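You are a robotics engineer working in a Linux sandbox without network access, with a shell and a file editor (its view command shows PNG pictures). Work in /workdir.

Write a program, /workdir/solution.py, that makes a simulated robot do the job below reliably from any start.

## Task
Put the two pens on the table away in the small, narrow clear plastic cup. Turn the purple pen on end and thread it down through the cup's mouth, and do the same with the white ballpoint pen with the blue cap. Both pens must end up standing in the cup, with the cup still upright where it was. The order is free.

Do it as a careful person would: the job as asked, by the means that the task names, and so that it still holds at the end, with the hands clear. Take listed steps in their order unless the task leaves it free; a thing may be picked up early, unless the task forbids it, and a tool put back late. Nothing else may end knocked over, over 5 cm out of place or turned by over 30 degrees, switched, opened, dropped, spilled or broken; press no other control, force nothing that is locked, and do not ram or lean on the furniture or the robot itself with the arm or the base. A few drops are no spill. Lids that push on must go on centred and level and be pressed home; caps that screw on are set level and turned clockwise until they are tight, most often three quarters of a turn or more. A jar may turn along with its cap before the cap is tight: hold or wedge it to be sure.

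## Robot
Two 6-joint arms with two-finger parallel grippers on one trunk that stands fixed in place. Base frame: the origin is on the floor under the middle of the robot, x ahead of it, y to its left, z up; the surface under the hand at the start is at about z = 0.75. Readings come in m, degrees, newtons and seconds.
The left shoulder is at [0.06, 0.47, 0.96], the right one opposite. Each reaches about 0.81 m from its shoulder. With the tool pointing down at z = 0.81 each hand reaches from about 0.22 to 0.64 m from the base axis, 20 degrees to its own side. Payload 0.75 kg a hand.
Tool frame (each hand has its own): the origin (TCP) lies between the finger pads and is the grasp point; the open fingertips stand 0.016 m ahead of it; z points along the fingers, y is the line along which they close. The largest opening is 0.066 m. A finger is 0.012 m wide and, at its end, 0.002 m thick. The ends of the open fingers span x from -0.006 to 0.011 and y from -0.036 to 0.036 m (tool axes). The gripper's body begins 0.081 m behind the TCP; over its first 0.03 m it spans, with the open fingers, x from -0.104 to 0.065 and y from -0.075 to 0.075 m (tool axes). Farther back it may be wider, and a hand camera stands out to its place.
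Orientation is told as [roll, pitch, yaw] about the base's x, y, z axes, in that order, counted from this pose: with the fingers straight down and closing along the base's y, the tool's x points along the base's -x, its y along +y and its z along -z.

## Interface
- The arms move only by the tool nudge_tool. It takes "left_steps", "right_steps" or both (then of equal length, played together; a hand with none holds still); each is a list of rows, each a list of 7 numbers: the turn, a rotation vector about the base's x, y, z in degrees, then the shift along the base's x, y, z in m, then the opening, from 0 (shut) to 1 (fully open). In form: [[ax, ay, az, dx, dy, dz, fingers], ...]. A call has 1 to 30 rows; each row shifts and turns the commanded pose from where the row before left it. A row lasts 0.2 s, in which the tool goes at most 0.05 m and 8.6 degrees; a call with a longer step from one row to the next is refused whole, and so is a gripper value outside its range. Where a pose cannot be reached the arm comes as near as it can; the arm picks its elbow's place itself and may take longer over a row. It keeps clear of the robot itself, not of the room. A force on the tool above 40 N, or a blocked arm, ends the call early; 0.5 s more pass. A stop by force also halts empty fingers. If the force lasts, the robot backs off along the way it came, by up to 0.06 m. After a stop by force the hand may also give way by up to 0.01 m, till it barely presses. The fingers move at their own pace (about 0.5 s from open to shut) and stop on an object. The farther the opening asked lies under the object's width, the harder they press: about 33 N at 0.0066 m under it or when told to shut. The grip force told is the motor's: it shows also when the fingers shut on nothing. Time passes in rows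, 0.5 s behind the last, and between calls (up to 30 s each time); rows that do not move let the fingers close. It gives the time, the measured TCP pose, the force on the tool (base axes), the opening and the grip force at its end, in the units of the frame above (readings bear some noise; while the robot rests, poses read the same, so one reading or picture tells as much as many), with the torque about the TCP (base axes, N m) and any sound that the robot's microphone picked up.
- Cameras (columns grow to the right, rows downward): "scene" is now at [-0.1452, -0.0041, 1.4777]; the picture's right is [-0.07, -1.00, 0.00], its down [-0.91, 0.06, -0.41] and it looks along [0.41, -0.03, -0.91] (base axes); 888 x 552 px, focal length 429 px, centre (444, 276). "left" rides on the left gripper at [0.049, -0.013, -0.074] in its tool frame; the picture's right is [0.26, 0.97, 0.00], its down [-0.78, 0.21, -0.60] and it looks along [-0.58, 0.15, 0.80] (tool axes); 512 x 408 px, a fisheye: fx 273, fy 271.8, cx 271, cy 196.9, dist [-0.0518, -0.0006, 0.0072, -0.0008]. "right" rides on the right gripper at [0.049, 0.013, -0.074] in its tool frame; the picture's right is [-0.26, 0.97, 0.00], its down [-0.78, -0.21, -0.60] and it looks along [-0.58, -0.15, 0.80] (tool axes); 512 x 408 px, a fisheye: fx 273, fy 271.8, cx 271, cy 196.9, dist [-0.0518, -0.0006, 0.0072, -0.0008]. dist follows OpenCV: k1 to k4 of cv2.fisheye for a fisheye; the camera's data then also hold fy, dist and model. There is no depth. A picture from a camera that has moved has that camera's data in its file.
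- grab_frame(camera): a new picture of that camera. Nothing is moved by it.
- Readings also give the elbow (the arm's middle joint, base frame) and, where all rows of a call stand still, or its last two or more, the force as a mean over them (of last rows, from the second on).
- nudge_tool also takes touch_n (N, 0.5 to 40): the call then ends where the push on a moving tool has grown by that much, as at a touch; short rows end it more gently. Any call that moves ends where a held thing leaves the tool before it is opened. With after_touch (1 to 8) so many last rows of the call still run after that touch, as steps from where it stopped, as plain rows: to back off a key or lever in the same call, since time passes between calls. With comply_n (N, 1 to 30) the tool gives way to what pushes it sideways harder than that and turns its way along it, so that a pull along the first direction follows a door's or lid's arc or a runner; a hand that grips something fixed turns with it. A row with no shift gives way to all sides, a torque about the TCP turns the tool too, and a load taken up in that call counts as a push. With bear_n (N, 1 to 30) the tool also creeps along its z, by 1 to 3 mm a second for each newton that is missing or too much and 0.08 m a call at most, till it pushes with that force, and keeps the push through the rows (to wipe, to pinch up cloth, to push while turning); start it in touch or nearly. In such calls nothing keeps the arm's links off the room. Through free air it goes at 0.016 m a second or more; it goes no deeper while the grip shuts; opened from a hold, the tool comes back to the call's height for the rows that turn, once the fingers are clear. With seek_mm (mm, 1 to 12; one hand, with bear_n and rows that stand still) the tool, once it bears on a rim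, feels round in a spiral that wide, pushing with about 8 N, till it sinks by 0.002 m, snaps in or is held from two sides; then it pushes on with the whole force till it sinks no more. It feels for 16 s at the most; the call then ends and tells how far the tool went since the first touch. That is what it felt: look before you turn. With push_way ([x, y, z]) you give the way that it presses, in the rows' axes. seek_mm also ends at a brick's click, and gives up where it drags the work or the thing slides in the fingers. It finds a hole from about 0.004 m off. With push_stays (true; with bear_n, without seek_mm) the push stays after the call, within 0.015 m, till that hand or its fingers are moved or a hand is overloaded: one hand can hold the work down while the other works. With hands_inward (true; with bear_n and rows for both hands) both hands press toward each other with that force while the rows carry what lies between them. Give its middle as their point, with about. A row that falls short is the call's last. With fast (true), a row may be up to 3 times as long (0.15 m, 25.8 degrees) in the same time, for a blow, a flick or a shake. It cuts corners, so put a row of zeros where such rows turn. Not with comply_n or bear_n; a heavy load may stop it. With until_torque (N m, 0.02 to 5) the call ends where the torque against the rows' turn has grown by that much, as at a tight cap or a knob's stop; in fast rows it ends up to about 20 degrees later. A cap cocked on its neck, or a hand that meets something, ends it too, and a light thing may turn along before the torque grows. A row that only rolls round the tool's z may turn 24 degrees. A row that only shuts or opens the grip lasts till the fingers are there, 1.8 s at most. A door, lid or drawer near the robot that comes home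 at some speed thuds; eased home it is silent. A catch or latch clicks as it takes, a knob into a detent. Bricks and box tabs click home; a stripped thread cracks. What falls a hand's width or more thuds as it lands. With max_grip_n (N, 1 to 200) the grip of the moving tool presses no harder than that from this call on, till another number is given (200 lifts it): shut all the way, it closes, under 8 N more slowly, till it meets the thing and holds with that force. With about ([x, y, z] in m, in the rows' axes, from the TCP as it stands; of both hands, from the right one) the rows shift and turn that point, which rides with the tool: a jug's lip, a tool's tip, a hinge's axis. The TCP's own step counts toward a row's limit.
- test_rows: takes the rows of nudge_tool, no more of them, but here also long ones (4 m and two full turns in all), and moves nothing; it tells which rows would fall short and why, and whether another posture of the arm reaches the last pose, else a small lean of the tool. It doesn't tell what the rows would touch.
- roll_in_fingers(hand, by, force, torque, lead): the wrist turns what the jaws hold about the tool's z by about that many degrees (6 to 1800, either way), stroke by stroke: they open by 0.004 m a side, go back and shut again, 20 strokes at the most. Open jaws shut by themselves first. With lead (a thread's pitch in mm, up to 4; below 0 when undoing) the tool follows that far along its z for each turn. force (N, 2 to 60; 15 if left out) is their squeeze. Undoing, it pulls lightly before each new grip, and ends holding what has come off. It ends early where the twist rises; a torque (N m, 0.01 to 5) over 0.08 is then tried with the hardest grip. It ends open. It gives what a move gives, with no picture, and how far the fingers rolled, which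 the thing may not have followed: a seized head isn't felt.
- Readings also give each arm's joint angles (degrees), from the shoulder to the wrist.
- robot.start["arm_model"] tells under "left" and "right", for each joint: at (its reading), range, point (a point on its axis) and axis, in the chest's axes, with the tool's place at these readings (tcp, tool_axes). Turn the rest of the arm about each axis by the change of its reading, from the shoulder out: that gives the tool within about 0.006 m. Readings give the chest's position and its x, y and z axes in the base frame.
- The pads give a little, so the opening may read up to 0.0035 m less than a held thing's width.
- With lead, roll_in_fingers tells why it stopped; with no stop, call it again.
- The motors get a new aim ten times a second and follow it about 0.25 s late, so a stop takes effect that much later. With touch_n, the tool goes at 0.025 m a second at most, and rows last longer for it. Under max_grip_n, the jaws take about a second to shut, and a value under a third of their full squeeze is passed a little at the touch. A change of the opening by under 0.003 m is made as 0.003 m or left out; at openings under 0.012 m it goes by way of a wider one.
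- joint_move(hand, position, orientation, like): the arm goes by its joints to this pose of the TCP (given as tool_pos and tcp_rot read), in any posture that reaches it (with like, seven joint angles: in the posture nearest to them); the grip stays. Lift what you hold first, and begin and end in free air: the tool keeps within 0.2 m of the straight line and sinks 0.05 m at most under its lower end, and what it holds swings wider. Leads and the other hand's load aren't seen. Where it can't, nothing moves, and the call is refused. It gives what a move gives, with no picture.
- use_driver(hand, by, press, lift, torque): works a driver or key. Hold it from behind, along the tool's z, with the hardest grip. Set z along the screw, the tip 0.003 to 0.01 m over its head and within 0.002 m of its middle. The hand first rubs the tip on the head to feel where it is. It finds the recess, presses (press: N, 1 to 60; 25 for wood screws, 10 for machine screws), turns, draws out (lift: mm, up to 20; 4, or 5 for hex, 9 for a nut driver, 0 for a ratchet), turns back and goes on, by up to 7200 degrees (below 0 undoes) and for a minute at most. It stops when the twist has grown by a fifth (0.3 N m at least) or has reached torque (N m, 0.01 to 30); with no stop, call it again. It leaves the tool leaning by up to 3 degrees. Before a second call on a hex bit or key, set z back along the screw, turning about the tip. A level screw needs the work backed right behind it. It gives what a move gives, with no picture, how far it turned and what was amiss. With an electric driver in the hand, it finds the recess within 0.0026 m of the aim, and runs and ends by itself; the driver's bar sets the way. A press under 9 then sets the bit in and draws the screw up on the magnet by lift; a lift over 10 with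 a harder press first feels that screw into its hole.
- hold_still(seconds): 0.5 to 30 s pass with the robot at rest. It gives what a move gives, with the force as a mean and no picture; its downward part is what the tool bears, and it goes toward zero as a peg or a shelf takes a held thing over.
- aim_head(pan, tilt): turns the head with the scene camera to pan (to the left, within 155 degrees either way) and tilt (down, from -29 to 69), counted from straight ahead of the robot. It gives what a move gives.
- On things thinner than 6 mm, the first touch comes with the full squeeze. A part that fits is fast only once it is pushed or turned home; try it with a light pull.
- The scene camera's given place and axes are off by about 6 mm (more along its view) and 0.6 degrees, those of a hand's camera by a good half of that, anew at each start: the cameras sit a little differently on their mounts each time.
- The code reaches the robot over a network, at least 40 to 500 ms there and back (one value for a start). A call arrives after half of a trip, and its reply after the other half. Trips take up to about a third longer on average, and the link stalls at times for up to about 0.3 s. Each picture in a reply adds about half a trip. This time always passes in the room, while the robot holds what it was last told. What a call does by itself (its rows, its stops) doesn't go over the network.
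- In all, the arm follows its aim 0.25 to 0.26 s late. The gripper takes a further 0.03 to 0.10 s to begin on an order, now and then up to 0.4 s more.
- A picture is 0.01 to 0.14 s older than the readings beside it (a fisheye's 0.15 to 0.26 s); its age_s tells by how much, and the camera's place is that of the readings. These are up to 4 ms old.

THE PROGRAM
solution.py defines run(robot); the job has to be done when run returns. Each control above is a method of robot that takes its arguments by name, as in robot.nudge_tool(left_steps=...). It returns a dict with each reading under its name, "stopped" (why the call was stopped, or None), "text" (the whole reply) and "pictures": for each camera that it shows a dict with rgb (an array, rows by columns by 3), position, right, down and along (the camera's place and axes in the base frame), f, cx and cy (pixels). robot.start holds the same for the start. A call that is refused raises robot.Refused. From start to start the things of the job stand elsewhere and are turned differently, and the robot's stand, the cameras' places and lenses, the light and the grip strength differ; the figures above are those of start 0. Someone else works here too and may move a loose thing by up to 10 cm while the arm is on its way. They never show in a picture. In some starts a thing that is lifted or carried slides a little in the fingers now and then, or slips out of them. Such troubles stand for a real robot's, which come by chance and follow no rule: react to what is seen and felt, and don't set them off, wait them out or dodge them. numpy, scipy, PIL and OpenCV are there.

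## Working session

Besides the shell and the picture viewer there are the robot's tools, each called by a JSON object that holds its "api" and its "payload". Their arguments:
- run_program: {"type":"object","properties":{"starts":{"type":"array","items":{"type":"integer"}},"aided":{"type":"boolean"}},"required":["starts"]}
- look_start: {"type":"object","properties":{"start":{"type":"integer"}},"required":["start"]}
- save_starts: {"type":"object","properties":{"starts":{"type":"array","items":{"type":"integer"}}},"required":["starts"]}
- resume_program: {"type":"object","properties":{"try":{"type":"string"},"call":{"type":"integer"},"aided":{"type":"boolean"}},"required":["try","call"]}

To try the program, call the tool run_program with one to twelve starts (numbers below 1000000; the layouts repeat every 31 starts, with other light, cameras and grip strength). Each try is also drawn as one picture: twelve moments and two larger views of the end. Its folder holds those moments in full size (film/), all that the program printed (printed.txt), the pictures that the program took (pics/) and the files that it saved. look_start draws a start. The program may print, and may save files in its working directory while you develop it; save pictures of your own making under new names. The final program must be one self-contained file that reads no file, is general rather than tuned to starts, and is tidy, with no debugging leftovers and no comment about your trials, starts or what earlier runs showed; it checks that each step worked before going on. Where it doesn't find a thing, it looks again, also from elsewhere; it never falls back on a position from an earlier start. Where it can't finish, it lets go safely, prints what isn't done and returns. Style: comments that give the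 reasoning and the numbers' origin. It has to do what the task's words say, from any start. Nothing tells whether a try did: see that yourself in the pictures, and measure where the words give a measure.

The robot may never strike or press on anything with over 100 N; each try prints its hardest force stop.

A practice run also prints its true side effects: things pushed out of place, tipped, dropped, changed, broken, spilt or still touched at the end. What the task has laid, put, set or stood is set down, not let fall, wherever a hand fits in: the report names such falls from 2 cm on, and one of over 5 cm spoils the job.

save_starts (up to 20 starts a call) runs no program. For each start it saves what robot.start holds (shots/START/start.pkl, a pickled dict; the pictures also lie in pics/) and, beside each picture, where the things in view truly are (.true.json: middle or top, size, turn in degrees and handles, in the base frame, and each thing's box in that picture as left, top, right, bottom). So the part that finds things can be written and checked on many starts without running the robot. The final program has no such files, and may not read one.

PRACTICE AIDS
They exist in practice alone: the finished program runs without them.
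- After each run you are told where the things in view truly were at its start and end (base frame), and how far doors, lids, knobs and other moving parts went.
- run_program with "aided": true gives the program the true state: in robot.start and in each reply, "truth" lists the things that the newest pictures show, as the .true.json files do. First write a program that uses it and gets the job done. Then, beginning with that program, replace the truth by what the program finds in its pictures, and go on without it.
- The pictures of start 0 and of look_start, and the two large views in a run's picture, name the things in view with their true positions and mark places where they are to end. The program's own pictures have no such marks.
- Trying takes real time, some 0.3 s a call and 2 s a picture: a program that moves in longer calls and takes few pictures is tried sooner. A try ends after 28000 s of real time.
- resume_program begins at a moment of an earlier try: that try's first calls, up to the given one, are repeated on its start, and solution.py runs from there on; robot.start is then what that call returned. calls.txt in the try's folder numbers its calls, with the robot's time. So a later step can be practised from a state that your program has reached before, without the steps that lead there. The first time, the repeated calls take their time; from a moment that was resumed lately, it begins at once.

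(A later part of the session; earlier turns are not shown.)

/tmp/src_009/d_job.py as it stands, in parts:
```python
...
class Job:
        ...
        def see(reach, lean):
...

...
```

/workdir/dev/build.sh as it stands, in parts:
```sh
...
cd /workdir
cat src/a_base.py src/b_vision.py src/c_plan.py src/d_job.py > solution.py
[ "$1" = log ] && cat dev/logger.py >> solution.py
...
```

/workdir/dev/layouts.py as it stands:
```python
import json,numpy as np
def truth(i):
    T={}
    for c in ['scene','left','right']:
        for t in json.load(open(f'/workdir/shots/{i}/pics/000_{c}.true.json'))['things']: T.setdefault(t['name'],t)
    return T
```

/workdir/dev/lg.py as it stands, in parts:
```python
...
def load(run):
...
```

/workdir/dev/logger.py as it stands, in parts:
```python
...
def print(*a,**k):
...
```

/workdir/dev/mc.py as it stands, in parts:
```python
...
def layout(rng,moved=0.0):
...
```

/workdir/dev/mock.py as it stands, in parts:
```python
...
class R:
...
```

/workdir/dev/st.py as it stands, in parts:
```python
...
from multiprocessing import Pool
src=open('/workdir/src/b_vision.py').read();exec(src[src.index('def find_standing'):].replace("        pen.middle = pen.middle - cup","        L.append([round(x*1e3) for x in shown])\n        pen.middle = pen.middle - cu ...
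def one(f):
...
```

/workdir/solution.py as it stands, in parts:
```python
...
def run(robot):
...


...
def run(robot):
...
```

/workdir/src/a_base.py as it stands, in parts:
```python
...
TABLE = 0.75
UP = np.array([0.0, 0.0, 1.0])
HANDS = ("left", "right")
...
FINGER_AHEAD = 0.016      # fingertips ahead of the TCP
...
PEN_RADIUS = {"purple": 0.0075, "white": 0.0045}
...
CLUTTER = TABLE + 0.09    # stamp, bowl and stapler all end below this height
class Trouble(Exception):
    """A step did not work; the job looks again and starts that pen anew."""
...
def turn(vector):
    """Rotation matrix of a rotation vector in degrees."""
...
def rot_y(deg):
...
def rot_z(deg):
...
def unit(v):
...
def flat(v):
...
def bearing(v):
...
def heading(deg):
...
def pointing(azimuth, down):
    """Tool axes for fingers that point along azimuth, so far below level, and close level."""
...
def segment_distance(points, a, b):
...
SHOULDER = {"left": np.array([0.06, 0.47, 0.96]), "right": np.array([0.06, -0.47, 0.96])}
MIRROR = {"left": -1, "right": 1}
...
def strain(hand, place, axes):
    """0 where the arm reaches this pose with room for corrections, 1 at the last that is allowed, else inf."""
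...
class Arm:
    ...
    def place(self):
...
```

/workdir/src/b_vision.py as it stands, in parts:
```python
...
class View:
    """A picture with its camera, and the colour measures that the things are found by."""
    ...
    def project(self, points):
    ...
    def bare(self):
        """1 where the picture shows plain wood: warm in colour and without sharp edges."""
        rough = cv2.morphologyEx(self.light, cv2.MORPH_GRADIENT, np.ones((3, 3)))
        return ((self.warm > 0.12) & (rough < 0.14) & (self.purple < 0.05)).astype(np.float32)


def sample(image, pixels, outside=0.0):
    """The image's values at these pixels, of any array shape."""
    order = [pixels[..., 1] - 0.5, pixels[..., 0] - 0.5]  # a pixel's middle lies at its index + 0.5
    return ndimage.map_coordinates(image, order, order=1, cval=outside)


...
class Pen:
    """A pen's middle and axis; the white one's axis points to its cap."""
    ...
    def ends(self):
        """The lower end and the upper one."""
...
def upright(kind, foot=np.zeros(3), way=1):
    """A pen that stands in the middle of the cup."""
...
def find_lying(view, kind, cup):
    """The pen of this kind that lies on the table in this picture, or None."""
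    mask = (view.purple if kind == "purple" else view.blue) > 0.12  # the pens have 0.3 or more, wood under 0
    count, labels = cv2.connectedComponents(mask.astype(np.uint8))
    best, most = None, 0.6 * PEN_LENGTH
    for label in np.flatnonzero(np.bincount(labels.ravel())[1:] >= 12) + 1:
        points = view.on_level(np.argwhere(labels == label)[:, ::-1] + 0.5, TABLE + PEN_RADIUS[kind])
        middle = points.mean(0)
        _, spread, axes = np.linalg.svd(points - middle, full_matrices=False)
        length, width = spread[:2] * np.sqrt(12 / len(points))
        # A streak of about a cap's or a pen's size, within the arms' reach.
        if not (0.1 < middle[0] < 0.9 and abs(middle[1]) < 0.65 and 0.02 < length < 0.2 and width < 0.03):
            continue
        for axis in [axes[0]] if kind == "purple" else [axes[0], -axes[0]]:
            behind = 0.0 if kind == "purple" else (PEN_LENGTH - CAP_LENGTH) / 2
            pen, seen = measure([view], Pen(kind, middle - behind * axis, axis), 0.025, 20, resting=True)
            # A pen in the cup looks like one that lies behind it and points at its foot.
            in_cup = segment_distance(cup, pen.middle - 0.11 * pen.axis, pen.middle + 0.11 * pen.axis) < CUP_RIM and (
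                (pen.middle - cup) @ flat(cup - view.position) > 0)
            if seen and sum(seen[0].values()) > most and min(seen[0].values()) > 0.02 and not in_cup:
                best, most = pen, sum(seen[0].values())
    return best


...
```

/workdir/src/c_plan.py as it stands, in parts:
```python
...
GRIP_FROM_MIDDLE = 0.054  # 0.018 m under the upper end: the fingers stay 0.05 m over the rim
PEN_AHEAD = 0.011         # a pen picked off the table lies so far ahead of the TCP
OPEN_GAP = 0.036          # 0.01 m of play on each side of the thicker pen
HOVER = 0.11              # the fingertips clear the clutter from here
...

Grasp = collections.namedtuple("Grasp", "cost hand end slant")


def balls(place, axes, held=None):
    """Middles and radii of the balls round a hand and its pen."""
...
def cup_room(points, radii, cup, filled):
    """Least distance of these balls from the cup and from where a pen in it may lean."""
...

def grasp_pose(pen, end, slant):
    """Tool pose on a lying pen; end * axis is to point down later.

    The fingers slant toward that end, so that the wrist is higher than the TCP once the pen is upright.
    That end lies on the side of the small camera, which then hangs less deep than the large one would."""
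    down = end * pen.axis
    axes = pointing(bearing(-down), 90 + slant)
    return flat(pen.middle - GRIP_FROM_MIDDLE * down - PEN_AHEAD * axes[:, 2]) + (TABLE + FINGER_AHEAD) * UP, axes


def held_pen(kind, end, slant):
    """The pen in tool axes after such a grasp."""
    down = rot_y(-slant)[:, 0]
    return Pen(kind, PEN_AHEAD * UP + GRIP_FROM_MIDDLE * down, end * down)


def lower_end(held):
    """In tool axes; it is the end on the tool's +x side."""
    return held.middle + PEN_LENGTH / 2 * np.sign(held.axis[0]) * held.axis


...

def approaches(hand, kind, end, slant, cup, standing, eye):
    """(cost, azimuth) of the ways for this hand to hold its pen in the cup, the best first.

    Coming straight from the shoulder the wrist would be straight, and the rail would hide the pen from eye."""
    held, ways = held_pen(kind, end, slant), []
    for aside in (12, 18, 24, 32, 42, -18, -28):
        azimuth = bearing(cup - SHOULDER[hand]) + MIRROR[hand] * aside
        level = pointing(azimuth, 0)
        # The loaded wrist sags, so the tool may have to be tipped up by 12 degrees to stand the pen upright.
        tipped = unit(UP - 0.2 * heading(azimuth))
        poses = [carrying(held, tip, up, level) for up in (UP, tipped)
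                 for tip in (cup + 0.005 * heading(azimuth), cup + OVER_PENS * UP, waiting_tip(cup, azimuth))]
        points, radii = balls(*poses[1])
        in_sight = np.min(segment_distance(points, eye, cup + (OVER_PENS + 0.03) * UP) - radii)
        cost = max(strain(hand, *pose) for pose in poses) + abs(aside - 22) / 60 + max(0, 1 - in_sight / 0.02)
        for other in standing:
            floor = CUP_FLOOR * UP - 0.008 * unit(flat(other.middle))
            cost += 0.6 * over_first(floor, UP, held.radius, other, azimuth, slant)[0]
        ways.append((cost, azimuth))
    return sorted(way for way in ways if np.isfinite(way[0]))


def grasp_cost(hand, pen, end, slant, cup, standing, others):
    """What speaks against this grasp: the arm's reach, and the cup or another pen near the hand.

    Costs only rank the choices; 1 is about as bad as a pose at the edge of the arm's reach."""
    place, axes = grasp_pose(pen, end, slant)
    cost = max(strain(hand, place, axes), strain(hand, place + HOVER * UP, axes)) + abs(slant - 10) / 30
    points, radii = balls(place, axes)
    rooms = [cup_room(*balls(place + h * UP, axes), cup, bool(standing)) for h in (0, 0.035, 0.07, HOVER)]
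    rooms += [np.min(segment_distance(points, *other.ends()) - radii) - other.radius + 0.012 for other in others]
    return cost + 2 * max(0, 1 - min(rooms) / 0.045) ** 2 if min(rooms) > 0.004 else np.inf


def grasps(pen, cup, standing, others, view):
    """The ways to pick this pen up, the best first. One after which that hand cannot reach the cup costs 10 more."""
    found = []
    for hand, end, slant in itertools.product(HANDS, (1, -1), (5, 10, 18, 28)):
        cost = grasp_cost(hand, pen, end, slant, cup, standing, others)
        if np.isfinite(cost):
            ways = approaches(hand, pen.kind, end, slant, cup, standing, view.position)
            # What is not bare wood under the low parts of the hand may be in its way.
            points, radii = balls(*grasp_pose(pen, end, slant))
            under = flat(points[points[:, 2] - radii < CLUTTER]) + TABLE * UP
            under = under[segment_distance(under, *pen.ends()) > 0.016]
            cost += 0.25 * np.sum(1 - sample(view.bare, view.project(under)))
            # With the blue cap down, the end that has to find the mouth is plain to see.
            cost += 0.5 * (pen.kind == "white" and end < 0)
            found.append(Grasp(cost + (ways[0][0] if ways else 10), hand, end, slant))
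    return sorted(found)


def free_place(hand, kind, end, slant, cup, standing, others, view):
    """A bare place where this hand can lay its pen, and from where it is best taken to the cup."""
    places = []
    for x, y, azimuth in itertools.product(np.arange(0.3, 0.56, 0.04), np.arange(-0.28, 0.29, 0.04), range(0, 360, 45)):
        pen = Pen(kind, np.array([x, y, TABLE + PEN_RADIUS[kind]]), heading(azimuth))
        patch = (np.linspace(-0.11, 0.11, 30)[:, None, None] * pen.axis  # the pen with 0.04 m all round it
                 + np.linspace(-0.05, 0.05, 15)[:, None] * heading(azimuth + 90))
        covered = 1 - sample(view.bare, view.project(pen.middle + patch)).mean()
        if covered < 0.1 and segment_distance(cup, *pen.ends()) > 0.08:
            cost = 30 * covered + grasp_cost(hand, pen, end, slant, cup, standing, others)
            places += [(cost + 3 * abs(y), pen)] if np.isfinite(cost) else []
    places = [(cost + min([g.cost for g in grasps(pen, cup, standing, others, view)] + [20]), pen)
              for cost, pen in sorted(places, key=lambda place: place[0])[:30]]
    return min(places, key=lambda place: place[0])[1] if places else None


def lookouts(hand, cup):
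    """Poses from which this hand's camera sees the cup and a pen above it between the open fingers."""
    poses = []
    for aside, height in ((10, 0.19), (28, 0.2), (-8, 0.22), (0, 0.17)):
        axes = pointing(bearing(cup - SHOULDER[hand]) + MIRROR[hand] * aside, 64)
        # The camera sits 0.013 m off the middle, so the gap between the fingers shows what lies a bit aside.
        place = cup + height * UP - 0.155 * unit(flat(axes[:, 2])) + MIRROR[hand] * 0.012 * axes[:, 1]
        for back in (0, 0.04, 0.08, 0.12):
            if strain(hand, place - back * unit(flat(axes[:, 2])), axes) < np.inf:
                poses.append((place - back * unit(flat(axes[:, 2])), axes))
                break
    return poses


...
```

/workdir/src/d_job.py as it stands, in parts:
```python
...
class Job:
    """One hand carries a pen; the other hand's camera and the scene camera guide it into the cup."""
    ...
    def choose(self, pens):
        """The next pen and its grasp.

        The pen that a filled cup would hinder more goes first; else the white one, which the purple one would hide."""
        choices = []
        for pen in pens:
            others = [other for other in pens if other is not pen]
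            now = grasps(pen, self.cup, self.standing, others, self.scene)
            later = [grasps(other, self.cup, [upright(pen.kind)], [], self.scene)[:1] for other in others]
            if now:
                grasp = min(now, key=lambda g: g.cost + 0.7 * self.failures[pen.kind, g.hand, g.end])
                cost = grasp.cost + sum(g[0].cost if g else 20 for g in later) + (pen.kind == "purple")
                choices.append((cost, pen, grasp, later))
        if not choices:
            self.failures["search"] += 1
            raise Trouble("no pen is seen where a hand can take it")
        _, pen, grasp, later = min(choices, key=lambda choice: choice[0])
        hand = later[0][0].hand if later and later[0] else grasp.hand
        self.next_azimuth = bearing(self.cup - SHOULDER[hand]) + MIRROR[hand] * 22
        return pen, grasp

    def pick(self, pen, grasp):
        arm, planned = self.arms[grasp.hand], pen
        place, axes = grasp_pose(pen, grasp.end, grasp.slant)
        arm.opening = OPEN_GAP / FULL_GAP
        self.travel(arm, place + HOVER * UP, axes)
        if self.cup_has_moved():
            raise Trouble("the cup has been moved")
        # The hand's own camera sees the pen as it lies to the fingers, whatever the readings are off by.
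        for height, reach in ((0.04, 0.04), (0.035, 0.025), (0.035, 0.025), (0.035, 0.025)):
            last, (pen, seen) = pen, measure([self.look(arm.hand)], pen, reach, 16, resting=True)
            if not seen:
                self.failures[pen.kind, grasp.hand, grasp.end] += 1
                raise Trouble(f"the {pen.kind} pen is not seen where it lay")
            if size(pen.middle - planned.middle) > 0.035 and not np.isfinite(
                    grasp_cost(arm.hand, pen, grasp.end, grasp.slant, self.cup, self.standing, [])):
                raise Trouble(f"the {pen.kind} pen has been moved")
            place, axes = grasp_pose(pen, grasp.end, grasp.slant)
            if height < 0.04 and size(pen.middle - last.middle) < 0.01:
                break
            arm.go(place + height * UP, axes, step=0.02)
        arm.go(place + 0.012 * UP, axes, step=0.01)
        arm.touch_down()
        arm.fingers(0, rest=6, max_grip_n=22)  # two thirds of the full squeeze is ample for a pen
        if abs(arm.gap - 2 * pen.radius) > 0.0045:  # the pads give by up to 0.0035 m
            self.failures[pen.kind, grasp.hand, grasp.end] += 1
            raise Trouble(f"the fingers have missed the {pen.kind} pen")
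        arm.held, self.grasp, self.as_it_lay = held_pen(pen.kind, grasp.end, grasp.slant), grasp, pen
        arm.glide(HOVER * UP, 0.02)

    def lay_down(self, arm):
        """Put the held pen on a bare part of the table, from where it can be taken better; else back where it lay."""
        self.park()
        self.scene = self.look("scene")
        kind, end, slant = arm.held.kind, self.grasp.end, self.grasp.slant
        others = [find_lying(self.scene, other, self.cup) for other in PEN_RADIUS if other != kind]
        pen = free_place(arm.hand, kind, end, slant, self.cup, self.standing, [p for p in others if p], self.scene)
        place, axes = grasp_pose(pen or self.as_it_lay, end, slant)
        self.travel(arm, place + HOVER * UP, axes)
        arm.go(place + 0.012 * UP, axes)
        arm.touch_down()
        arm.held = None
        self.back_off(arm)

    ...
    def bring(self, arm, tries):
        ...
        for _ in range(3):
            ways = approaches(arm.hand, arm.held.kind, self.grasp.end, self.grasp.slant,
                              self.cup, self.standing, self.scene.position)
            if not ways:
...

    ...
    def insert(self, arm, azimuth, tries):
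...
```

```bash
cd /workdir && cp -r src /tmp/src_016 && python3 - <<'E'
import re
p='src/c_plan.py';s=open(p).read()
s=s.replace('''    The fingers slant toward that end, so that the wrist is higher than the TCP once the pen is upright.
    That end lies on the side of the small camera, which then hangs less deep than the large one would."""
    down = end * pen.axis
    axes = pointing(bearing(-down), 90 + slant)
    return flat(pen.middle - GRIP_FROM_MIDDLE * down - PEN_AHEAD * axes[:, 2]) + (TABLE + FINGER_AHEAD) * UP, axes
''','''    The fingers slant toward that end, so that the wrist is higher than the TCP once the pen is upright.
    That end lies on the side of the small camera, which then hangs less deep than the large one would.
    A slant below zero is the mirror image, at that very end. It reaches a far pen that points at the shoulder,
    for which the wrist cannot roll round, but serves only to lay it down in a better place."""
    down = end * pen.axis
    axes = pointing(bearing(-down), 90 + slant)
    grip = pen.middle - np.copysign(GRIP_FROM_MIDDLE, slant) * down
    return flat(grip - PEN_AHEAD * axes[:, 2]) + (TABLE + FINGER_AHEAD) * UP, axes
''')
s=s.replace("return Pen(kind, PEN_AHEAD * UP + GRIP_FROM_MIDDLE * down, end * down)","return Pen(kind, PEN_AHEAD * UP + np.copysign(GRIP_FROM_MIDDLE, slant) * down, end * down)")
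s=s.replace('''    held, ways = held_pen(kind, end, slant), []
    for aside in''','''    if slant < 0:
        return []
    held, ways = held_pen(kind, end, slant), []
    for aside in''')
s=s.replace("itertools.product(HANDS, (1, -1), (5, 10, 18, 28))","itertools.product(HANDS, (1, -1), SLANTS)")
s=s.replace('''OPEN_GAP = 0.036 ''','''SLANTS = (-35, -25, -15, -5, 0, 5, 10, 18, 28)  # of the fingers; both cameras stay 0.035 m over the table
OPEN_GAP = 0.036 ''')
open(p,'w').write(s)
p='src/b_vision.py';s=open(p).read()
s=s.replace("the pens have 0.3 or more, wood under 0","the pens have 0.2 or more, wood under 0")
open(p,'w').write(s)
E
python3 dev/mc.py 1 400 > /tmp/mc1.txt & python3 dev/mc.py 2 400 0.1 > /tmp/mc2.txt; wait; cat /tmp/mc1.txt /tmp/mc2.txt
```

```text
4 none cup 1 [0.452 0.04 ] purple [ 0.528 -0.068] 132 0.061
31 none reach 1 [ 0.499 -0.103] white [0.563 0.175] -121 0.217
56 none cup 1 [ 0.374 -0.113] purple [ 0.445 -0.048] 176 0.070
57 none cup 1 [ 0.416 -0.043] purple [ 0.505 -0.05 ] 37 0.059
81 none reach 1 [0.332 0.118] white [0.569 0.123] -127 0.201
87 none cup 1 [0.37  0.079] white [0.458 0.091] 142 0.064
112 none cup 1 [0.481 0.061] purple [ 0.563 -0.042] 172 0.094
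142 none cup 1 [0.417 0.059] purple [ 0.552 -0.018] -36 0.084
214 none cup 1 [ 0.415 -0.09 ] purple [ 0.542 -0.087] -160 0.063
236 none reach 1 [0.401 0.082] white [0.555 0.136] -121 0.118
269 none cup 1 [0.567 0.039] purple [ 0.552 -0.058] -60 0.062
293 none reach 1 [0.608 0.039] purple [ 0.558 -0.087] -30 0.135
294 none cup 1 [ 0.491 -0.077] purple [ 0.566 -0.128] 13 0.068
338 none cup 1 [ 0.465 -0.089] purple [0.565 0.009] 50 0.068
369 none reach 1 [0.606 0.021] purple [ 0.563 -0.077] -74 0.069
373 none cup 1 [ 0.477 -0.11 ] white [0.532 0.021] 62 0.070
382 none cup 1 [0.467 0.105] white [0.534 0.166] 174 0.068
387 none reach 1 [0.353 0.044] white [0.556 0.148] -117 0.175
[('direct', 343), ('none cup', 12), ('none reach', 6), ('regrasp', 39), ('slant -15', 6), ('slant -25', 3), ('slant -35', 5), ('slant -5', 15), ('slant 0', 15), ('slant 10', 571), ('slant 18', 81), ('slant 28', 45), ('slant 5', 23)]
118 none reach 1 [0.428 0.095] white [0.644 0.029] 70 0.226
130 none cup 1 [0.448 0.108] white [ 0.529 -0.004] -52 0.065
191 none reach 1 [0.415 0.028] white [0.632 0.055] -121 0.183
232 none reach 1 [0.384 0.066] purple [ 0.585 -0.176] -50 0.242
259 none reach 1 [ 0.334 -0.062] purple [ 0.64  -0.282] 119 0.313
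274 none cup 1 [0.488 0.066] purple [ 0.556 -0.071] -59 0.081
318 none reach 1 [ 0.422 -0.017] white [0.625 0.043] -178 0.142
337 none reach 1 [0.606 0.029] purple [ 0.584 -0.148] -41 0.150
339 none reach 1 [ 0.489 -0.025] purple [ 0.608 -0.135] -86 0.120
348 none reach 1 [ 0.474 -0.019] white [0.639 0.174] -118 0.184
355 none reach 1 [0.442 0.023] purple [ 0.578 -0.14 ] 130 0.141
356 none reach 1 [ 0.497 -0.047] white [0.653 0.256] -121 0.268
383 none cup 1 [0.362 0.029] white [0.449 0.079] -9 0.064
[('direct', 336), ('none cup', 3), ('none reach', 10), ('regrasp', 51), ('slant -15', 2), ('slant -25', 5), ('slant -35', 4), ('slant -5', 18), ('slant 0', 19), ('slant 10', 590), ('slant 18', 72), ('slant 28', 51), ('slant 5', 13)]
```

```bash
cd /workdir && cat > dev/mc2.py <<'E'
"""the 31 layouts, perturbed as by camera errors (and one thing moved): python3 dev/mc2.py seed n [moved]"""
import sys;sys.path.insert(0,'/workdir/dev')
from mock import *
seed,n=int(sys.argv[1]),int(sys.argv[2]);moved=float(sys.argv[3]) if sys.argv[3:] else 0
rng=np.random.default_rng(seed)
st,log=pickle.load(open('/workdir/runs/016_start126/log.pkl','rb'));V=View(log[3][3]['pictures']['scene'])
C=collections.Counter();np.set_printoptions(precision=3)
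for L in range(31):
    r=R(L);j=Job(r);j.scene=V;K=collections.Counter()
    for i in range(n):
        while True:
            e=flat(rng.normal(0,.012,3));who=rng.integers(3);mv=flat(heading(rng.uniform(0,360))*moved*np.sqrt(rng.uniform()))
            cup=r.cup+e+flat(rng.normal(0,.002,3))+mv*(who==2)
            p,w=[Pen(k,q.middle+e+flat(rng.normal(0,.003,3))+mv*(who==m),rot_z(rng.normal(0,2)+(rng.normal(0,20) if moved and who==m else 0))@q.axis) for m,(k,q) in enumerate(r.pens.items())]
            if not moved or min(segment_distance(cup,*p.ends()),segment_distance(cup,*w.ends()))>.05 and segment_distance(np.linspace(*p.ends(),30),*w.ends()).min()>.03: break
        j.cup=cup;j.put_in={};res=[]
        try:
            pen,g=j.choose([p,w]);res.append(g)
            j.put_in={pen.kind:upright(pen.kind)};o=w if pen is p else p
            pen,g=j.choose([o]);res.append(g)
        except Trouble:
            o=p if not res else o
            why='reach' if not grasps(o,np.array([5,5,.75]),[],[],j.scene) else 'cup'
            K['none '+why]+=1;continue
        K['regrasp' if max(g.cost for g in res)>=10 else 'direct']+=1
        K['slant0']+=sum(g.slant==0 for g in res)
    C+=K
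    if K['direct']<n or K['slant0']: print(L,dict(+K))
print(dict(C))
E
python3 dev/mc2.py 1 20 > /tmp/mc1.txt & python3 dev/mc2.py 2 20 0.1 > /tmp/mc2.txt; wait; cat /tmp/mc1.txt; tail -1 /tmp/mc2.txt; grep none /tmp/mc2.txt
```

```text
2 {'direct': 20, 'slant0': 19}
3 {'direct': 20, 'slant0': 1}
12 {'direct': 20, 'slant0': 6}
24 {'direct': 19, 'slant0': 1, 'none cup': 1}
25 {'direct': 20, 'slant0': 2}
26 {'direct': 20, 'slant0': 15}
{'direct': 619, 'slant0': 44, 'none cup': 1}
{'direct': 577, 'regrasp': 38, 'slant0': 44, 'none reach': 4, 'none cup': 1}
4 {'direct': 18, 'none reach': 2}
9 {'direct': 16, 'slant0': 3, 'none reach': 2, 'regrasp': 2}
20 {'direct': 19, 'none cup': 1}
{'direct': 577, 'regrasp': 38, 'slant0': 44, 'none reach': 4, 'none cup': 1}
```

```bash
cd /workdir && cat > /tmp/mc3.py <<'E'
import sys;sys.path.insert(0,'/workdir/dev')
import mock,mc
from mock import *
rng=np.random.default_rng(int(sys.argv[1]));moved=float(sys.argv[2])
def pose(pen,end,slant,grip,tilt):
    down=end*pen.axis;axes=turn(tilt*down)@pointing(bearing(-down),90+slant)
    return flat(pen.middle-grip*down-PEN_AHEAD*axes[:,2])+(TABLE+FINGER_AHEAD)*UP,axes
def ok(pen,cup,filled,fam,hov):
    for hand,end in itertools.product(HANDS,(1,-1)):
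        for f in fam:
            pl,ax=pose(pen,end,*f)
            if strain(hand,pl,ax)<9 and (strain(hand,pl+HOVER*UP,ax)<9 if not hov else strain(hand,pl+HOVER*UP-.02*unit(flat(pl-SHOULDER[hand])),ax)<9) and min(cup_room(*balls(pl+h*UP,ax),cup,filled) for h in (0,.035,.07,HOVER))>.004: return True
    return False
base=[(s,np.copysign(.054,s),0) for s in SLANTS]
F={'base':base,'mid':base+[(s,0,0) for s in (-15,0,15)],'allgrip':[(s,g,0) for s in SLANTS for g in(-.054,0,.054)],
   'tilt10':base+[(s,g,t) for s,g in ((0,0),(10,.054),(-10,-.054)) for t in (-10,0,10)],'tilt10mid':base+[(0,0,t) for t in (-10,0,10)],'tilt15mid':base+[(0,0,t) for t in (-15,0,15)]}
C=collections.Counter();N=1200
for i in range(N):
    cup,p,w=mc.layout(rng,moved)
    for hov in (0,1):
      for n,fam in F.items():
        good=(ok(p,cup,False,fam,hov) and ok(w,cup,True,fam,hov)) or (ok(w,cup,False,fam,hov) and ok(p,cup,True,fam,hov))
        C[n,hov]+=not good
        if n=='base' and good: break
print(N,dict(C))
E
python3 /tmp/mc3.py 1 0 & python3 /tmp/mc3.py 2 0.1; wait
```

```text
1200 {('base', 0): 31, ('base', 1): 26, ('mid', 0): 23, ('allgrip', 0): 20, ('tilt10', 0): 13, ('tilt10mid', 0): 19, ('tilt15mid', 0): 17, ('mid', 1): 19, ('allgrip', 1): 16, ('tilt10', 1): 12, ('tilt10mid', 1): 17, ('tilt15mid', 1): 12}
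1200 {('base', 0): 41, ('base', 1): 39, ('mid', 0): 38, ('allgrip', 0): 34, ('tilt10', 0): 23, ('tilt10mid', 0): 30, ('tilt15mid', 0): 21, ('mid', 1): 36, ('allgrip', 1): 32, ('tilt10', 1): 21, ('tilt10mid', 1): 27, ('tilt15mid', 1): 19}
```

```bash
cd /workdir && python3 - <<'E'
p='src/c_plan.py';s=open(p).read()
def rep(a,b,n=1):
    global s
    assert s.count(a)==n,(a,s.count(a))
    s=s.replace(a,b)
rep('''Grasp = collections.namedtuple("Grasp", "cost hand end slant")
''','''# end * the pen's axis is to point down later; the fingers slant toward that end and take hold grip above the middle.
Grasp = collections.namedtuple("Grasp", "hand end slant grip")
''')
i=s.index('def grasp_pose');j=s.index('def lower_end')
s=s[:i]+'''def grasp_pose(pen, grasp):
    """Tool pose on a lying pen.

    With a slant above zero the wrist is higher than the TCP once the pen is upright. The lower end
    lies on the side of the small camera, which then hangs less deep than the large one would."""
    down = grasp.end * pen.axis
    axes = pointing(bearing(-down), 90 + grasp.slant)
    return flat(pen.middle - grasp.grip * down - PEN_AHEAD * axes[:, 2]) + (TABLE + FINGER_AHEAD) * UP, axes


def held_pen(kind, grasp):
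    """The pen in tool axes after such a grasp."""
    down = rot_y(-grasp.slant)[:, 0]
    return Pen(kind, PEN_AHEAD * UP + grasp.grip * down, grasp.end * down)


'''+s[j:]
rep('''def approaches(hand, kind, end, slant, cup, standing, eye):
    """(cost, azimuth) of the ways for this hand to hold its pen in the cup, the best first.
''','''def approaches(kind, grasp, cup, standing, eye):
    """(cost, azimuth) of the ways to hold a pen in the cup with this grasp, the best first.
''')
rep('''    if slant < 0:
        return []
    held, ways = held_pen(kind, end, slant), []
''','''    if grasp.slant < 0 or grasp.grip < GRIP_FROM_MIDDLE:  # the hand would be down among cup and clutter
        return []
    hand, held, ways = grasp.hand, held_pen(kind, grasp), []
''')
rep("held.radius, other, azimuth, slant)[0]","held.radius, other, azimuth, grasp.slant)[0]")
rep("def grasp_cost(hand, pen, end, slant, cup, standing, others):","def grasp_cost(pen, grasp, cup, standing, others):")
rep('''    place, axes = grasp_pose(pen, end, slant)
    cost = max(strain(hand, place, axes), strain(hand, place + HOVER * UP, axes)) + abs(slant - 10) / 30
''','''    place, axes = grasp_pose(pen, grasp)
    cost = max(strain(grasp.hand, place + h * UP, axes) for h in (0, HOVER)) + abs(grasp.slant - 10) / 30
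''')
i=s.index('def grasps(');j=s.index('def lookouts')
s=s[:i]+'''def grasps(pen, cup, standing, others, view):
    """(cost, grasp) of the ways to pick this pen up, the best first.

    One from which it cannot go into the cup costs 10 more, for the pen then has to be laid down and taken anew.
    That is how a pen is fetched that lies far out, close by the cup, or where the wrist cannot roll round to it."""
    found = []
    for choice in itertools.product(HANDS, (1, -1), SLANTS, (GRIP_FROM_MIDDLE, 0, -GRIP_FROM_MIDDLE)):
        grasp = Grasp(*choice)
        cost = grasp_cost(pen, grasp, cup, standing, others)
        # The hand's camera looks where the fingers slant to, so most of the pen has to lie on that side.
        if np.isfinite(cost) and grasp.slant * grasp.grip >= 0:
            ways = approaches(pen.kind, grasp, cup, standing, view.position)
            # What is not bare wood under the low parts of the hand may be in its way.
            points, radii = balls(*grasp_pose(pen, grasp))
            under = flat(points[points[:, 2] - radii < CLUTTER]) + TABLE * UP
            under = under[segment_distance(under, *pen.ends()) > 0.016]
            cost += 0.25 * np.sum(1 - sample(view.bare, view.project(under)))
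            # With the blue cap down, the end that has to find the mouth is plain to see.
            cost += 0.5 * (pen.kind == "white" and grasp.end < 0)
            found.append((cost + (ways[0][0] if ways else 10), grasp))
    return sorted(found)


def least_cost(pen, cup, standing, others, view):
    return min([cost for cost, _ in grasps(pen, cup, standing, others, view)], default=20)


def free_place(kind, grasp, cup, standing, others, view):
    """A bare place where a pen in this grasp can be laid, and from where it is best taken to the cup."""
    places = []
    for x, y, azimuth in itertools.product(np.arange(0.3, 0.56, 0.04), np.arange(-0.28, 0.29, 0.04), range(0, 360, 45)):
        pen = Pen(kind, np.array([x, y, TABLE + PEN_RADIUS[kind]]), heading(azimuth))
        patch = (np.linspace(-0.11, 0.11, 30)[:, None, None] * pen.axis  # the pen with 0.04 m all round it
                 + np.linspace(-0.05, 0.05, 15)[:, None] * heading(azimuth + 90))
        covered = 1 - sample(view.bare, view.project(pen.middle + patch)).mean()
        if covered < 0.1 and segment_distance(cup, *pen.ends()) > 0.08:
            cost = 30 * covered + grasp_cost(pen, grasp, cup, standing, others)
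            places += [(cost + 3 * abs(y), pen)] if np.isfinite(cost) else []
    places = [(cost + least_cost(pen, cup, standing, others, view), pen)
              for cost, pen in sorted(places, key=lambda place: place[0])[:30]]
    return min(places, key=lambda place: place[0])[1] if places else None


'''+s[j:]
open(p,'w').write(s)

p='src/d_job.py';s=open(p).read()
i=s.index('        choices = []\n');j=s.index('    def pick(')
s=s[:i]+'''        choices = []
        for pen in pens:
            others = [other for other in pens if other is not pen]
            now = [(cost + 0.7 * self.failures[pen.kind, grasp.hand, grasp.end], grasp)
                   for cost, grasp in grasps(pen, self.cup, self.standing, others, self.scene)]
            if now:
                cost, grasp = min(now)
                # With no second pen, or none that could be picked up then, this hand is taken to come again.
                later = [way for other in others for way in grasps(other, self.cup, [upright(pen.kind)], [], self.scene)]
                later_cost, later_grasp = min(later, default=(20, grasp))
                choices.append((cost + later_cost + (pen.kind == "purple"), pen, grasp, later_grasp.hand))
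        if not choices:
            self.failures["search"] += 1
            raise Trouble("no pen is seen where a hand can take it")
        _, pen, grasp, hand = min(choices, key=lambda choice: choice[0])
        self.next_azimuth = bearing(self.cup - SHOULDER[hand]) + MIRROR[hand] * 22
        return pen, grasp

'''+s[j:]
rep("grasp_pose(pen, grasp.end, grasp.slant)","grasp_pose(pen, grasp)",2)
rep("grasp_cost(arm.hand, pen, grasp.end, grasp.slant, self.cup, self.standing, [])","grasp_cost(pen, grasp, self.cup, self.standing, [])")
rep("held_pen(pen.kind, grasp.end, grasp.slant)","held_pen(pen.kind, grasp)")
rep('''        kind, end, slant = arm.held.kind, self.grasp.end, self.grasp.slant
''','''        kind = arm.held.kind
''')
rep("free_place(arm.hand, kind, end, slant, self.cup,","free_place(kind, self.grasp, self.cup,")
rep("grasp_pose(pen or self.as_it_lay, end, slant)","grasp_pose(pen or self.as_it_lay, self.grasp)")
rep('''approaches(arm.hand, arm.held.kind, self.grasp.end, self.grasp.slant,
                              self.cup, self.standing, self.scene.position)''','''approaches(arm.held.kind, self.grasp, self.cup, self.standing, self.scene.position)''')
open(p,'w').write(s)

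p='src/c_plan.py';s=open(p).read()
rep('''def least_cost(pen, cup, standing, others, view):
    return min([cost for cost, _ in grasps(pen, cup, standing, others, view)], default=20)


''','')
rep("(cost + least_cost(pen, cup, standing, others, view), pen)","(cost + min([way[0] for way in grasps(pen, cup, standing, others, view)], default=20), pen)")
open(p,'w').write(s)
E
sed -i 's/max(g.cost for g in res)>=10/any(not approaches("white",g,cup,[],j.scene.position) for g in res)/' dev/mc.py dev/mc2.py
awk 'length>120{print FILENAME": "FNR}' src/*.py
python3 dev/mc2.py 1 20 > /tmp/mc1.txt & python3 dev/mc2.py 2 20 0.1 > /tmp/mc2.txt; wait; cat /tmp/mc1.txt; grep none /tmp/mc2.txt
```

```text
src/d_job.py: 167
2 {'direct': 20, 'slant0': 19}
3 {'direct': 20, 'slant0': 1}
12 {'direct': 20, 'slant0': 6}
24 {'direct': 19, 'slant0': 1, 'regrasp': 1}
25 {'direct': 20, 'slant0': 2}
26 {'direct': 20, 'slant0': 15}
{'direct': 619, 'slant0': 44, 'regrasp': 1}
4 {'direct': 18, 'none reach': 2}
9 {'direct': 16, 'slant0': 3, 'none reach': 2, 'regrasp': 2}
{'direct': 577, 'regrasp': 39, 'slant0': 53, 'none reach': 4}
```

```bash
cd /workdir && python3 - <<'E'
p='src/d_job.py';s=open(p).read()
a='''                cost, grasp = min(now)
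                # With no second pen, or none that could be picked up then, this hand is taken to come again.
                later = [way for other in others for way in grasps(other, self.cup, [upright(pen.kind)], [], self.scene)]
                later_cost, later_grasp = min(later, default=(20, grasp))
'''
b='''                cost, grasp = min(now)
                later = grasps(others[0], self.cup, [upright(pen.kind)], [], self.scene) if others else []
                later_cost, later_grasp = min(later, default=(20, grasp))  # 20: worse than any way there is
'''
assert a in s;open(p,'w').write(s.replace(a,b))
E
python3 dev/mock.py $(seq 0 15) > /tmp/m1.txt 2>&1 & python3 dev/mock.py $(seq 16 30) > /tmp/m2.txt 2>&1; wait; cat /tmp/m1.txt /tmp/m2.txt | cut -c1-200
```

```text
0 rows 528 calls 83 pics 34 pitch 29 step 8 bad 0 between 0.113 maxz 1.10 minx 0.30 0.033 PAID stamp left ball 3 z 0.830 off 0.085 shift/touch_down/pick [] 3s
1 rows 524 calls 80 pics 34 pitch 34 step 7 bad 0 between 0.090 maxz 1.11 minx 0.27 0.038 ink pad left ball 1 z 0.765 off 0.139 shift/touch_down/pick [] 3s
2 rows 504 calls 80 pics 34 pitch 37 step 7 bad 0 between 0.117 maxz 1.06 minx 0.36 0.014 PAID stamp left ball 12 z 0.838 off 0.055 glide/go/steer [] 3s
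3 rows 505 calls 80 pics 34 pitch 38 step 7 bad 0 between 0.092 maxz 1.06 minx 0.40 0.089 PAID stamp left ball 7 z 0.830 off 0.144 shift/touch_down/pick [] 3s
4 rows 516 calls 81 pics 34 pitch 39 step 9 bad 0 between 0.101 maxz 1.11 minx 0.30 0.011 ink pad left ball 13 z 0.745 off 0.083 fingers/pick/fetch [] 3s
5 rows 535 calls 81 pics 34 pitch 27 step 9 bad 0 between 0.092 maxz 1.06 minx 0.34 0.025 PAID stamp left ball 3 z 0.829 off 0.078 shift/touch_down/pick [] 3s
6 rows 552 calls 82 pics 34 pitch 27 step 7 bad 0 between 0.074 maxz 1.06 minx 0.30 0.076 PAID stamp left ball 3 z 0.829 off 0.136 shift/touch_down/pick [] 3s
7 rows 528 calls 82 pics 34 pitch 26 step 9 bad 0 between 0.094 maxz 1.06 minx 0.35 -0.003 PAID stamp left ball 10 z 0.825 off 0.027 glide/touch_down/pick [] 3s
8 rows 521 calls 81 pics 34 pitch 38 step 6 bad 0 between 0.097 maxz 1.06 minx 0.29 0.073 fruit bowl right ball 19 z 0.762 off 0.203 glide/pick/fetch [] 3s
9 rows 507 calls 80 pics 34 pitch 27 step 8 bad 0 between 0.093 maxz 1.06 minx 0.44 0.064 PAID stamp left ball 7 z 0.829 off 0.123 shift/touch_down/pick [] 3s
10 rows 518 calls 81 pics 34 pitch 30 step 6 bad 0 between 0.101 maxz 1.06 minx 0.39 0.046 PAID stamp left ball 3 z 0.829 off 0.105 shift/touch_down/pick [] 3s
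11 rows 511 calls 80 pics 34 pitch 35 step 7 bad 0 between 0.094 maxz 1.06 minx 0.39 0.001 fruit bowl right ball 10 z 0.823 off 0.132 glide/pick/fetch [] 3s
12 rows 516 calls 80 pics 34 pitch 34 step 7 bad 0 between 0.097 maxz 1.06 minx 0.38 0.021 ink pad left ball 5 z 0.766 off 0.095 shift/touch_down/pick [] 3s
13 rows 516 calls 80 pics 34 pitch 35 step 9 bad 0 between 0.096 maxz 1.06 minx 0.37 0.041 fruit bowl right ball 9 z 0.836 off 0.176 glide/insert/deliver [] 3s
14 rows 502 calls 80 pics 34 pitch 37 step 7 bad 0 between 0.109 maxz 1.10 minx 0.29 0.020 ink pad left ball 5 z 0.765 off 0.123 glide/touch_down/pick [] 3s
15 rows 522 calls 80 pics 34 pitch 27 step 8 bad 0 between 0.090 maxz 1.06 minx 0.33 0.094 PAID stamp left ball 3 z 0.830 off 0.154 shift/touch_down/pick [] 3s
16 rows 528 calls 81 pics 34 pitch 26 step 8 bad 0 between 0.092 maxz 1.06 minx 0.31 0.027 fruit bowl right ball 9 z 0.836 off 0.158 glide/go/steer [] 3s
17 rows 506 calls 80 pics 34 pitch 35 step 7 bad 0 between 0.099 maxz 1.06 minx 0.24 -0.001 fruit bowl right ball 10 z 0.824 off 0.080 shift/touch_down/pick [] 3s
18 rows 529 calls 81 pics 34 pitch 37 step 9 bad 0 between 0.076 maxz 1.11 minx 0.33 0.036 PAID stamp left ball 10 z 0.826 off 0.092 shift/touch_down/pick [] 3s
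19 rows 517 calls 82 pics 34 pitch 25 step 7 bad 0 between 0.107 maxz 1.12 minx 0.27 0.077 ink pad left ball 19 z 0.761 off 0.172 glide/pick/fetch [] 3s
20 rows 513 calls 80 pics 34 pitch 28 step 8 bad 0 between 0.057 maxz 1.06 minx 0.43 0.007 ink pad left ball 5 z 0.766 off 0.085 shift/touch_down/pick [] 3s
21 rows 512 calls 81 pics 34 pitch 25 step 9 bad 0 between 0.092 maxz 1.06 minx 0.34 0.112 PAID stamp left ball 0 z 0.927 off 0.087 sweep/travel/park [] 3s
22 rows 520 calls 80 pics 34 pitch 29 step 9 bad 0 between 0.092 maxz 1.06 minx 0.43 0.078 PAID stamp right ball 19 z 0.814 off 0.120 glide/pick/fetch [] 3s
23 rows 546 calls 85 pics 34 pitch 34 step 8 bad 0 between 0.077 maxz 1.14 minx 0.34 0.045 ink pad left ball 10 z 0.810 off 0.085 glide/touch_down/pick [] 3s
24 rows 528 calls 81 pics 34 pitch 30 step 6 bad 0 between 0.094 maxz 1.11 minx 0.34 0.058 fruit bowl right ball 19 z 0.864 off 0.168 sweep/travel/bring [] 3s
25 rows 529 calls 81 pics 34 pitch 17 step 8 bad 0 between 0.096 maxz 1.13 minx 0.28 0.065 PAID stamp left ball 3 z 0.825 off 0.125 shift/touch_down/pick [] 3s
26 rows 512 calls 81 pics 34 pitch 33 step 9 bad 0 between 0.099 maxz 1.06 minx 0.31 0.040 PAID stamp left ball 12 z 0.843 off 0.093 glide/insert/deliver [] 3s
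27 rows 520 calls 80 pics 34 pitch 26 step 6 bad 0 between 0.088 maxz 1.06 minx 0.37 0.037 PAID stamp left ball 3 z 0.830 off 0.094 shift/touch_down/pick [] 3s
28 rows 508 calls 80 pics 34 pitch 27 step 8 bad 0 between 0.101 maxz 1.06 minx 0.37 0.026 fruit bowl right ball 10 z 0.825 off 0.168 glide/touch_down/pick [] 3s
29 rows 517 calls 80 pics 34 pitch 26 step 9 bad 0 between 0.079 maxz 1.12 minx 0.29 0.062 ink pad left ball 19 z 0.745 off 0.162 glide/pick/fetch [] 3s
30 rows 533 calls 84 pics 34 pitch 26 step 9 bad 0 between 0.106 maxz 1.11 minx 0.33 0.033 PAID stamp left ball 10 z 0.811 off 0.094 shift/touch_down/pick [] 3s
```

```bash
cd /workdir && cat dev/build.sh && cat > dev/stress_e.py <<'E'


_choose=Job.choose;_done=set()
def _ch(s,pens):
    pen,g=_choose(s,pens)
    if pen.kind in _done: return pen,g
    _done.add(pen.kind)
    others=[o for o in pens if o is not pen]
    k=int(abs(s.readings['left_tool_pos'][0]*0+s.robot.start['left_tool_pos'][0])*1e4)+len(_done)
    want=[(-35,-.054),(-15,0),(-25,-.054),(18,0),(-35,0),(-5,-.054)][k%6] if pen.kind=='purple' else [(-35,-.054),(-25,-.054),(-35,0)][k%3]
    al=[(abs(x.slant-want[0])/5+abs(x.grip-want[1])*50+c*.3,x) for c,x in grasps(pen,s.cup,s.standing,others,s.scene) if c>=10]
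    return pen,min(al)[1]
Job.choose=_ch
E
dev/build.sh log && cat dev/stress_e.py >> solution.py && python3 -c "import ast;ast.parse(open('solution.py').read())" && cat > /tmp/me.py <<'E'
import sys;sys.path.insert(0,'/workdir/dev')
import mock
from mock import *
exec(open('/workdir/dev/stress_e.py').read(),mock.__dict__)
_pick=Job.pick
def pk(s,p,g): msgs.append(f'{p.kind} {p.middle[:2].round(2).tolist()} {bearing(p.axis):.0f} {tuple(g)}');_pick(s,p,g)
Job.pick=pk
for i in map(int,sys.argv[1:]):
    mock.r=r=R(i);msgs=[];mock._done.clear();mock.print=lambda *a:msgs.append(' '.join(map(str,a)));t=time.time()
    run(r);print(i,r.calls,'pitch %.0f bad %d'%(r.minpitch,r.bad),'%.3f %s'%r.near,[m for m in msgs if 'stands' not in m],'%.0fs'%(time.time()-t))
E
python3 /tmp/me.py 2 3 9 12 > /tmp/m1.txt & python3 /tmp/me.py 20 24 26 27 > /tmp/m2.txt; wait; cat /tmp/m1.txt /tmp/m2.txt
```

```text
#!/bin/sh
cd /workdir
cat src/a_base.py src/b_vision.py src/c_plan.py src/d_job.py > solution.py
[ "$1" = log ] && cat dev/logger.py >> solution.py
python3 -m py_compile solution.py && wc -l solution.py
1324 solution.py
2 154 pitch 38 bad 0 0.051 PAID stamp left ball 9 z 0.811 off 0.108 glide/back_off/lay_down ["white [0.42, 0.09] 9 ('left', 1, -25, 0)", "white [0.3, 0.08] 45 ('right', 1, 10, 0.054)", "purple [0.45, -0.14] -147 ('right', 1, 18, 0)", "purple [0.46, -0.08] 90 ('right', 1, 10, 0.054)"] 10s
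3 153 pitch 43 bad 0 0.080 PAID stamp left ball 7 z 0.812 off 0.141 shift/touch_down/pick ["white [0.45, 0.14] -152 ('left', 1, -35, 0)", "white [0.29, 0.05] 45 ('right', 1, 10, 0.054)", "purple [0.4, -0.24] -136 ('right', 1, 18, 0)", "purple [0.3, -0.0] 0 ('right', 1, 10, 0.054)"] 12s
9 153 pitch 16 bad 0 0.036 PAID stamp left ball 7 z 0.827 off 0.078 glide/touch_down/pick ["white [0.43, 0.24] 141 ('left', 1, -15, -0.054)", "white [0.29, 0.04] 45 ('right', 1, 10, 0.054)", "purple [0.56, -0.21] 130 ('right', 1, -5, -0.054)", "purple [0.3, 0.0] 180 ('right', -1, 10, 0.054)"] 10s
12 152 pitch 32 bad 0 0.020 ink pad left ball 1 z 0.764 off 0.088 shift/touch_down/pick ["white [0.47, 0.18] 180 ('left', -1, -25, 0)", "white [0.3, 0.01] 0 ('right', 1, 10, 0.054)", "purple [0.5, -0.14] -8 ('right', 1, 18, 0)", "purple [0.3, 0.0] 0 ('right', 1, 10, 0.054)"] 11s
20 150 pitch 25 bad 0 0.009 ink pad left ball 19 z 0.745 off 0.106 fingers/pick/pk ["white [0.53, 0.2] -120 ('left', 1, -35, 0)", "white [0.33, 0.01] 90 ('right', 1, 10, 0.054)", "purple [0.52, -0.09] -4 ('right', -1, -35, -0.054)", "purple [0.3, -0.0] -0 ('right', 1, 10, 0.054)"] 12s
24 152 pitch 20 bad 0 0.069 fruit bowl right ball 19 z 0.761 off 0.199 glide/pick/pk ["purple [0.51, -0.08] 163 ('right', -1, 18, 0)", "white [0.48, 0.08] 150 ('left', 1, -25, -0.054)", "white [0.29, 0.12] -0 ('left', -1, 10, 0.054)", "purple [0.3, 0.04] -180 ('left', -1, 10, 0.054)"] 10s
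26 156 pitch 14 bad 0 0.012 PAID stamp left ball 7 z 0.812 off 0.056 glide/touch_down/pick ["white [0.32, 0.17] 117 ('left', 1, -35, -0.054)", "white [0.29, 0.04] 45 ('right', 1, 10, 0.054)", "purple [0.42, -0.12] 65 ('right', -1, -15, 0)", "purple [0.3, -0.13] -0 ('right', 1, 10, 0.054)"] 9s
27 151 pitch 22 bad 0 0.021 ink pad left ball 5 z 0.759 off 0.113 shift/touch_down/pick ["white [0.5, 0.12] 7 ('left', -1, -35, 0)", "white [0.3, 0.0] 0 ('left', 1, 10, 0.054)", "purple [0.33, -0.24] 45 ('right', -1, -5, -0.054)", "purple [0.31, -0.0] -0 ('right', 1, 10, 0.054)"] 11s
```

```bash
cd /workdir && cat > /tmp/bare.py <<'E'
import glob,pickle,sys
for f in sorted(glob.glob('/workdir/src/[abcd]_*.py')): exec(compile(open(f).read(),f,'exec'))
from PIL import Image
out=[]
for run in ('016_start126','016_start124','016_start138','016_start143','016_start151','012_start120'):
    st,log=pickle.load(open(f'runs/{run}/log.pkl','rb'))
    o=[x[3] for x in log if x[0]=='grab_frame'][0];v=View(o['pictures']['scene'])
    X,Y=np.meshgrid(np.arange(.7,.1,-.002),np.arange(.4,-.4,-.002),indexing='ij')
    P=v.project(np.stack([X,Y,X*0+.75],-1));rgb=o['pictures']['scene']['rgb']
    im=np.stack([sample(rgb[...,c].astype(np.float32),P) for c in range(3)],-1);b=sample(v.bare,P)
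    im=im*(.45+.55*b[...,None]);im[...,2]+=90*(1-b)
    for x in (.2,.25,.3): im[int((.7-x)/.002),::4]=255
    out.append(im.clip(0,255).astype(np.uint8))
Image.fromarray(np.vstack([np.hstack(out[:3]),np.hstack(out[3:])])).save('pics/a.png')
E
python3 /tmp/bare.py
```

```text
(no output)
```

View /workdir/pics/a.png

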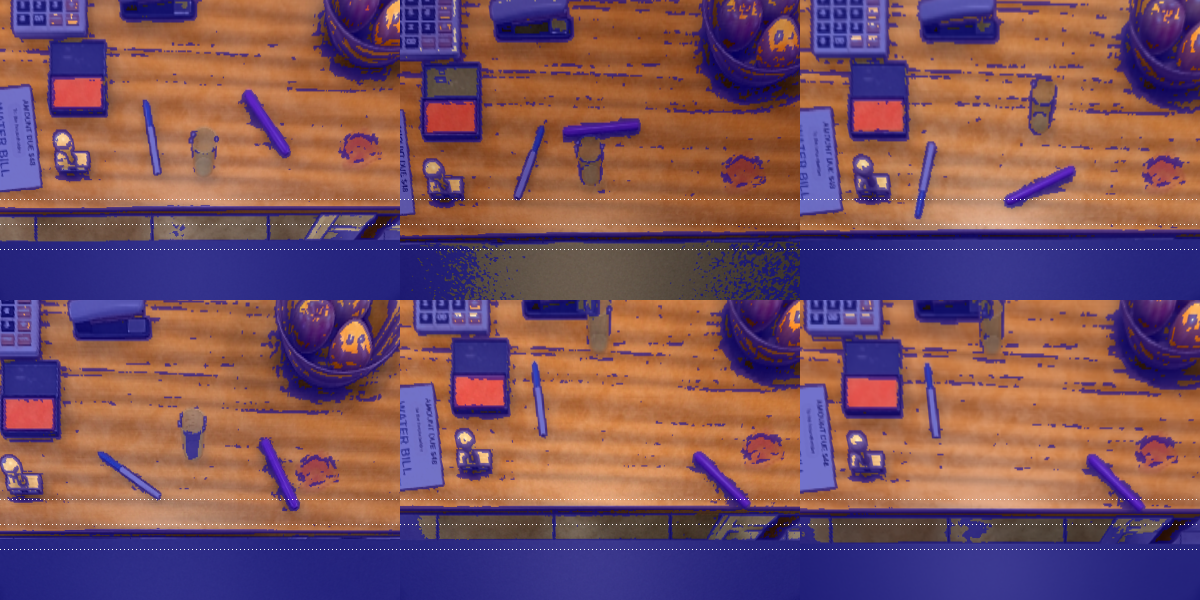

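```bash
cd /workdir && python3 - <<'E'
p='src/b_vision.py';s=open(p).read()
a=s[s.index('        """1 where the picture shows plain wood'):s.index('\n\ndef sample')]
b='''        """1 where the picture shows the bare table: the largest stretch that is warm in colour and has no edges."""
        rough = cv2.morphologyEx(self.light, cv2.MORPH_GRADIENT, np.ones((3, 3)))
        plain = (self.warm > 0.12) & (rough < 0.14) & (self.purple < 0.05)
        labels = ndimage.label(plain)[0]
        return (labels == np.bincount(labels.ravel(), plain.ravel()).argmax()).astype(np.float32)
'''
open(p,'w').write(s.replace(a,b))
E
cat > /tmp/bare.py <<'E'
import glob,pickle,sys
for f in sorted(glob.glob('/workdir/src/[abcd]_*.py')): exec(compile(open(f).read(),f,'exec'))
from PIL import Image
out=[]
for run in sorted(glob.glob('runs/012_*')+glob.glob('runs/016_*')):
    st,log=pickle.load(open(f'{run}/log.pkl','rb'))
    o=[x[3] for x in log if x[0]=='grab_frame'][0];v=View(o['pictures']['scene'])
    X,Y=np.meshgrid(np.arange(.7,.1,-.003),np.arange(.4,-.4,-.003),indexing='ij')
    P=v.project(np.stack([X,Y,X*0+.75],-1));rgb=o['pictures']['scene']['rgb']
    im=np.stack([sample(rgb[...,c].astype(np.float32),P) for c in range(3)],-1);b=sample(v.bare,P)
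    im=im*(.45+.55*b[...,None]);im[...,2]+=90*(1-b)
    out.append(im.clip(0,255).astype(np.uint8))
Image.fromarray(np.vstack([np.hstack(out[i:i+6]) for i in range(0,24,6)])).save('pics/a.png')
E
python3 /tmp/bare.py
```

```text
(no output)
```

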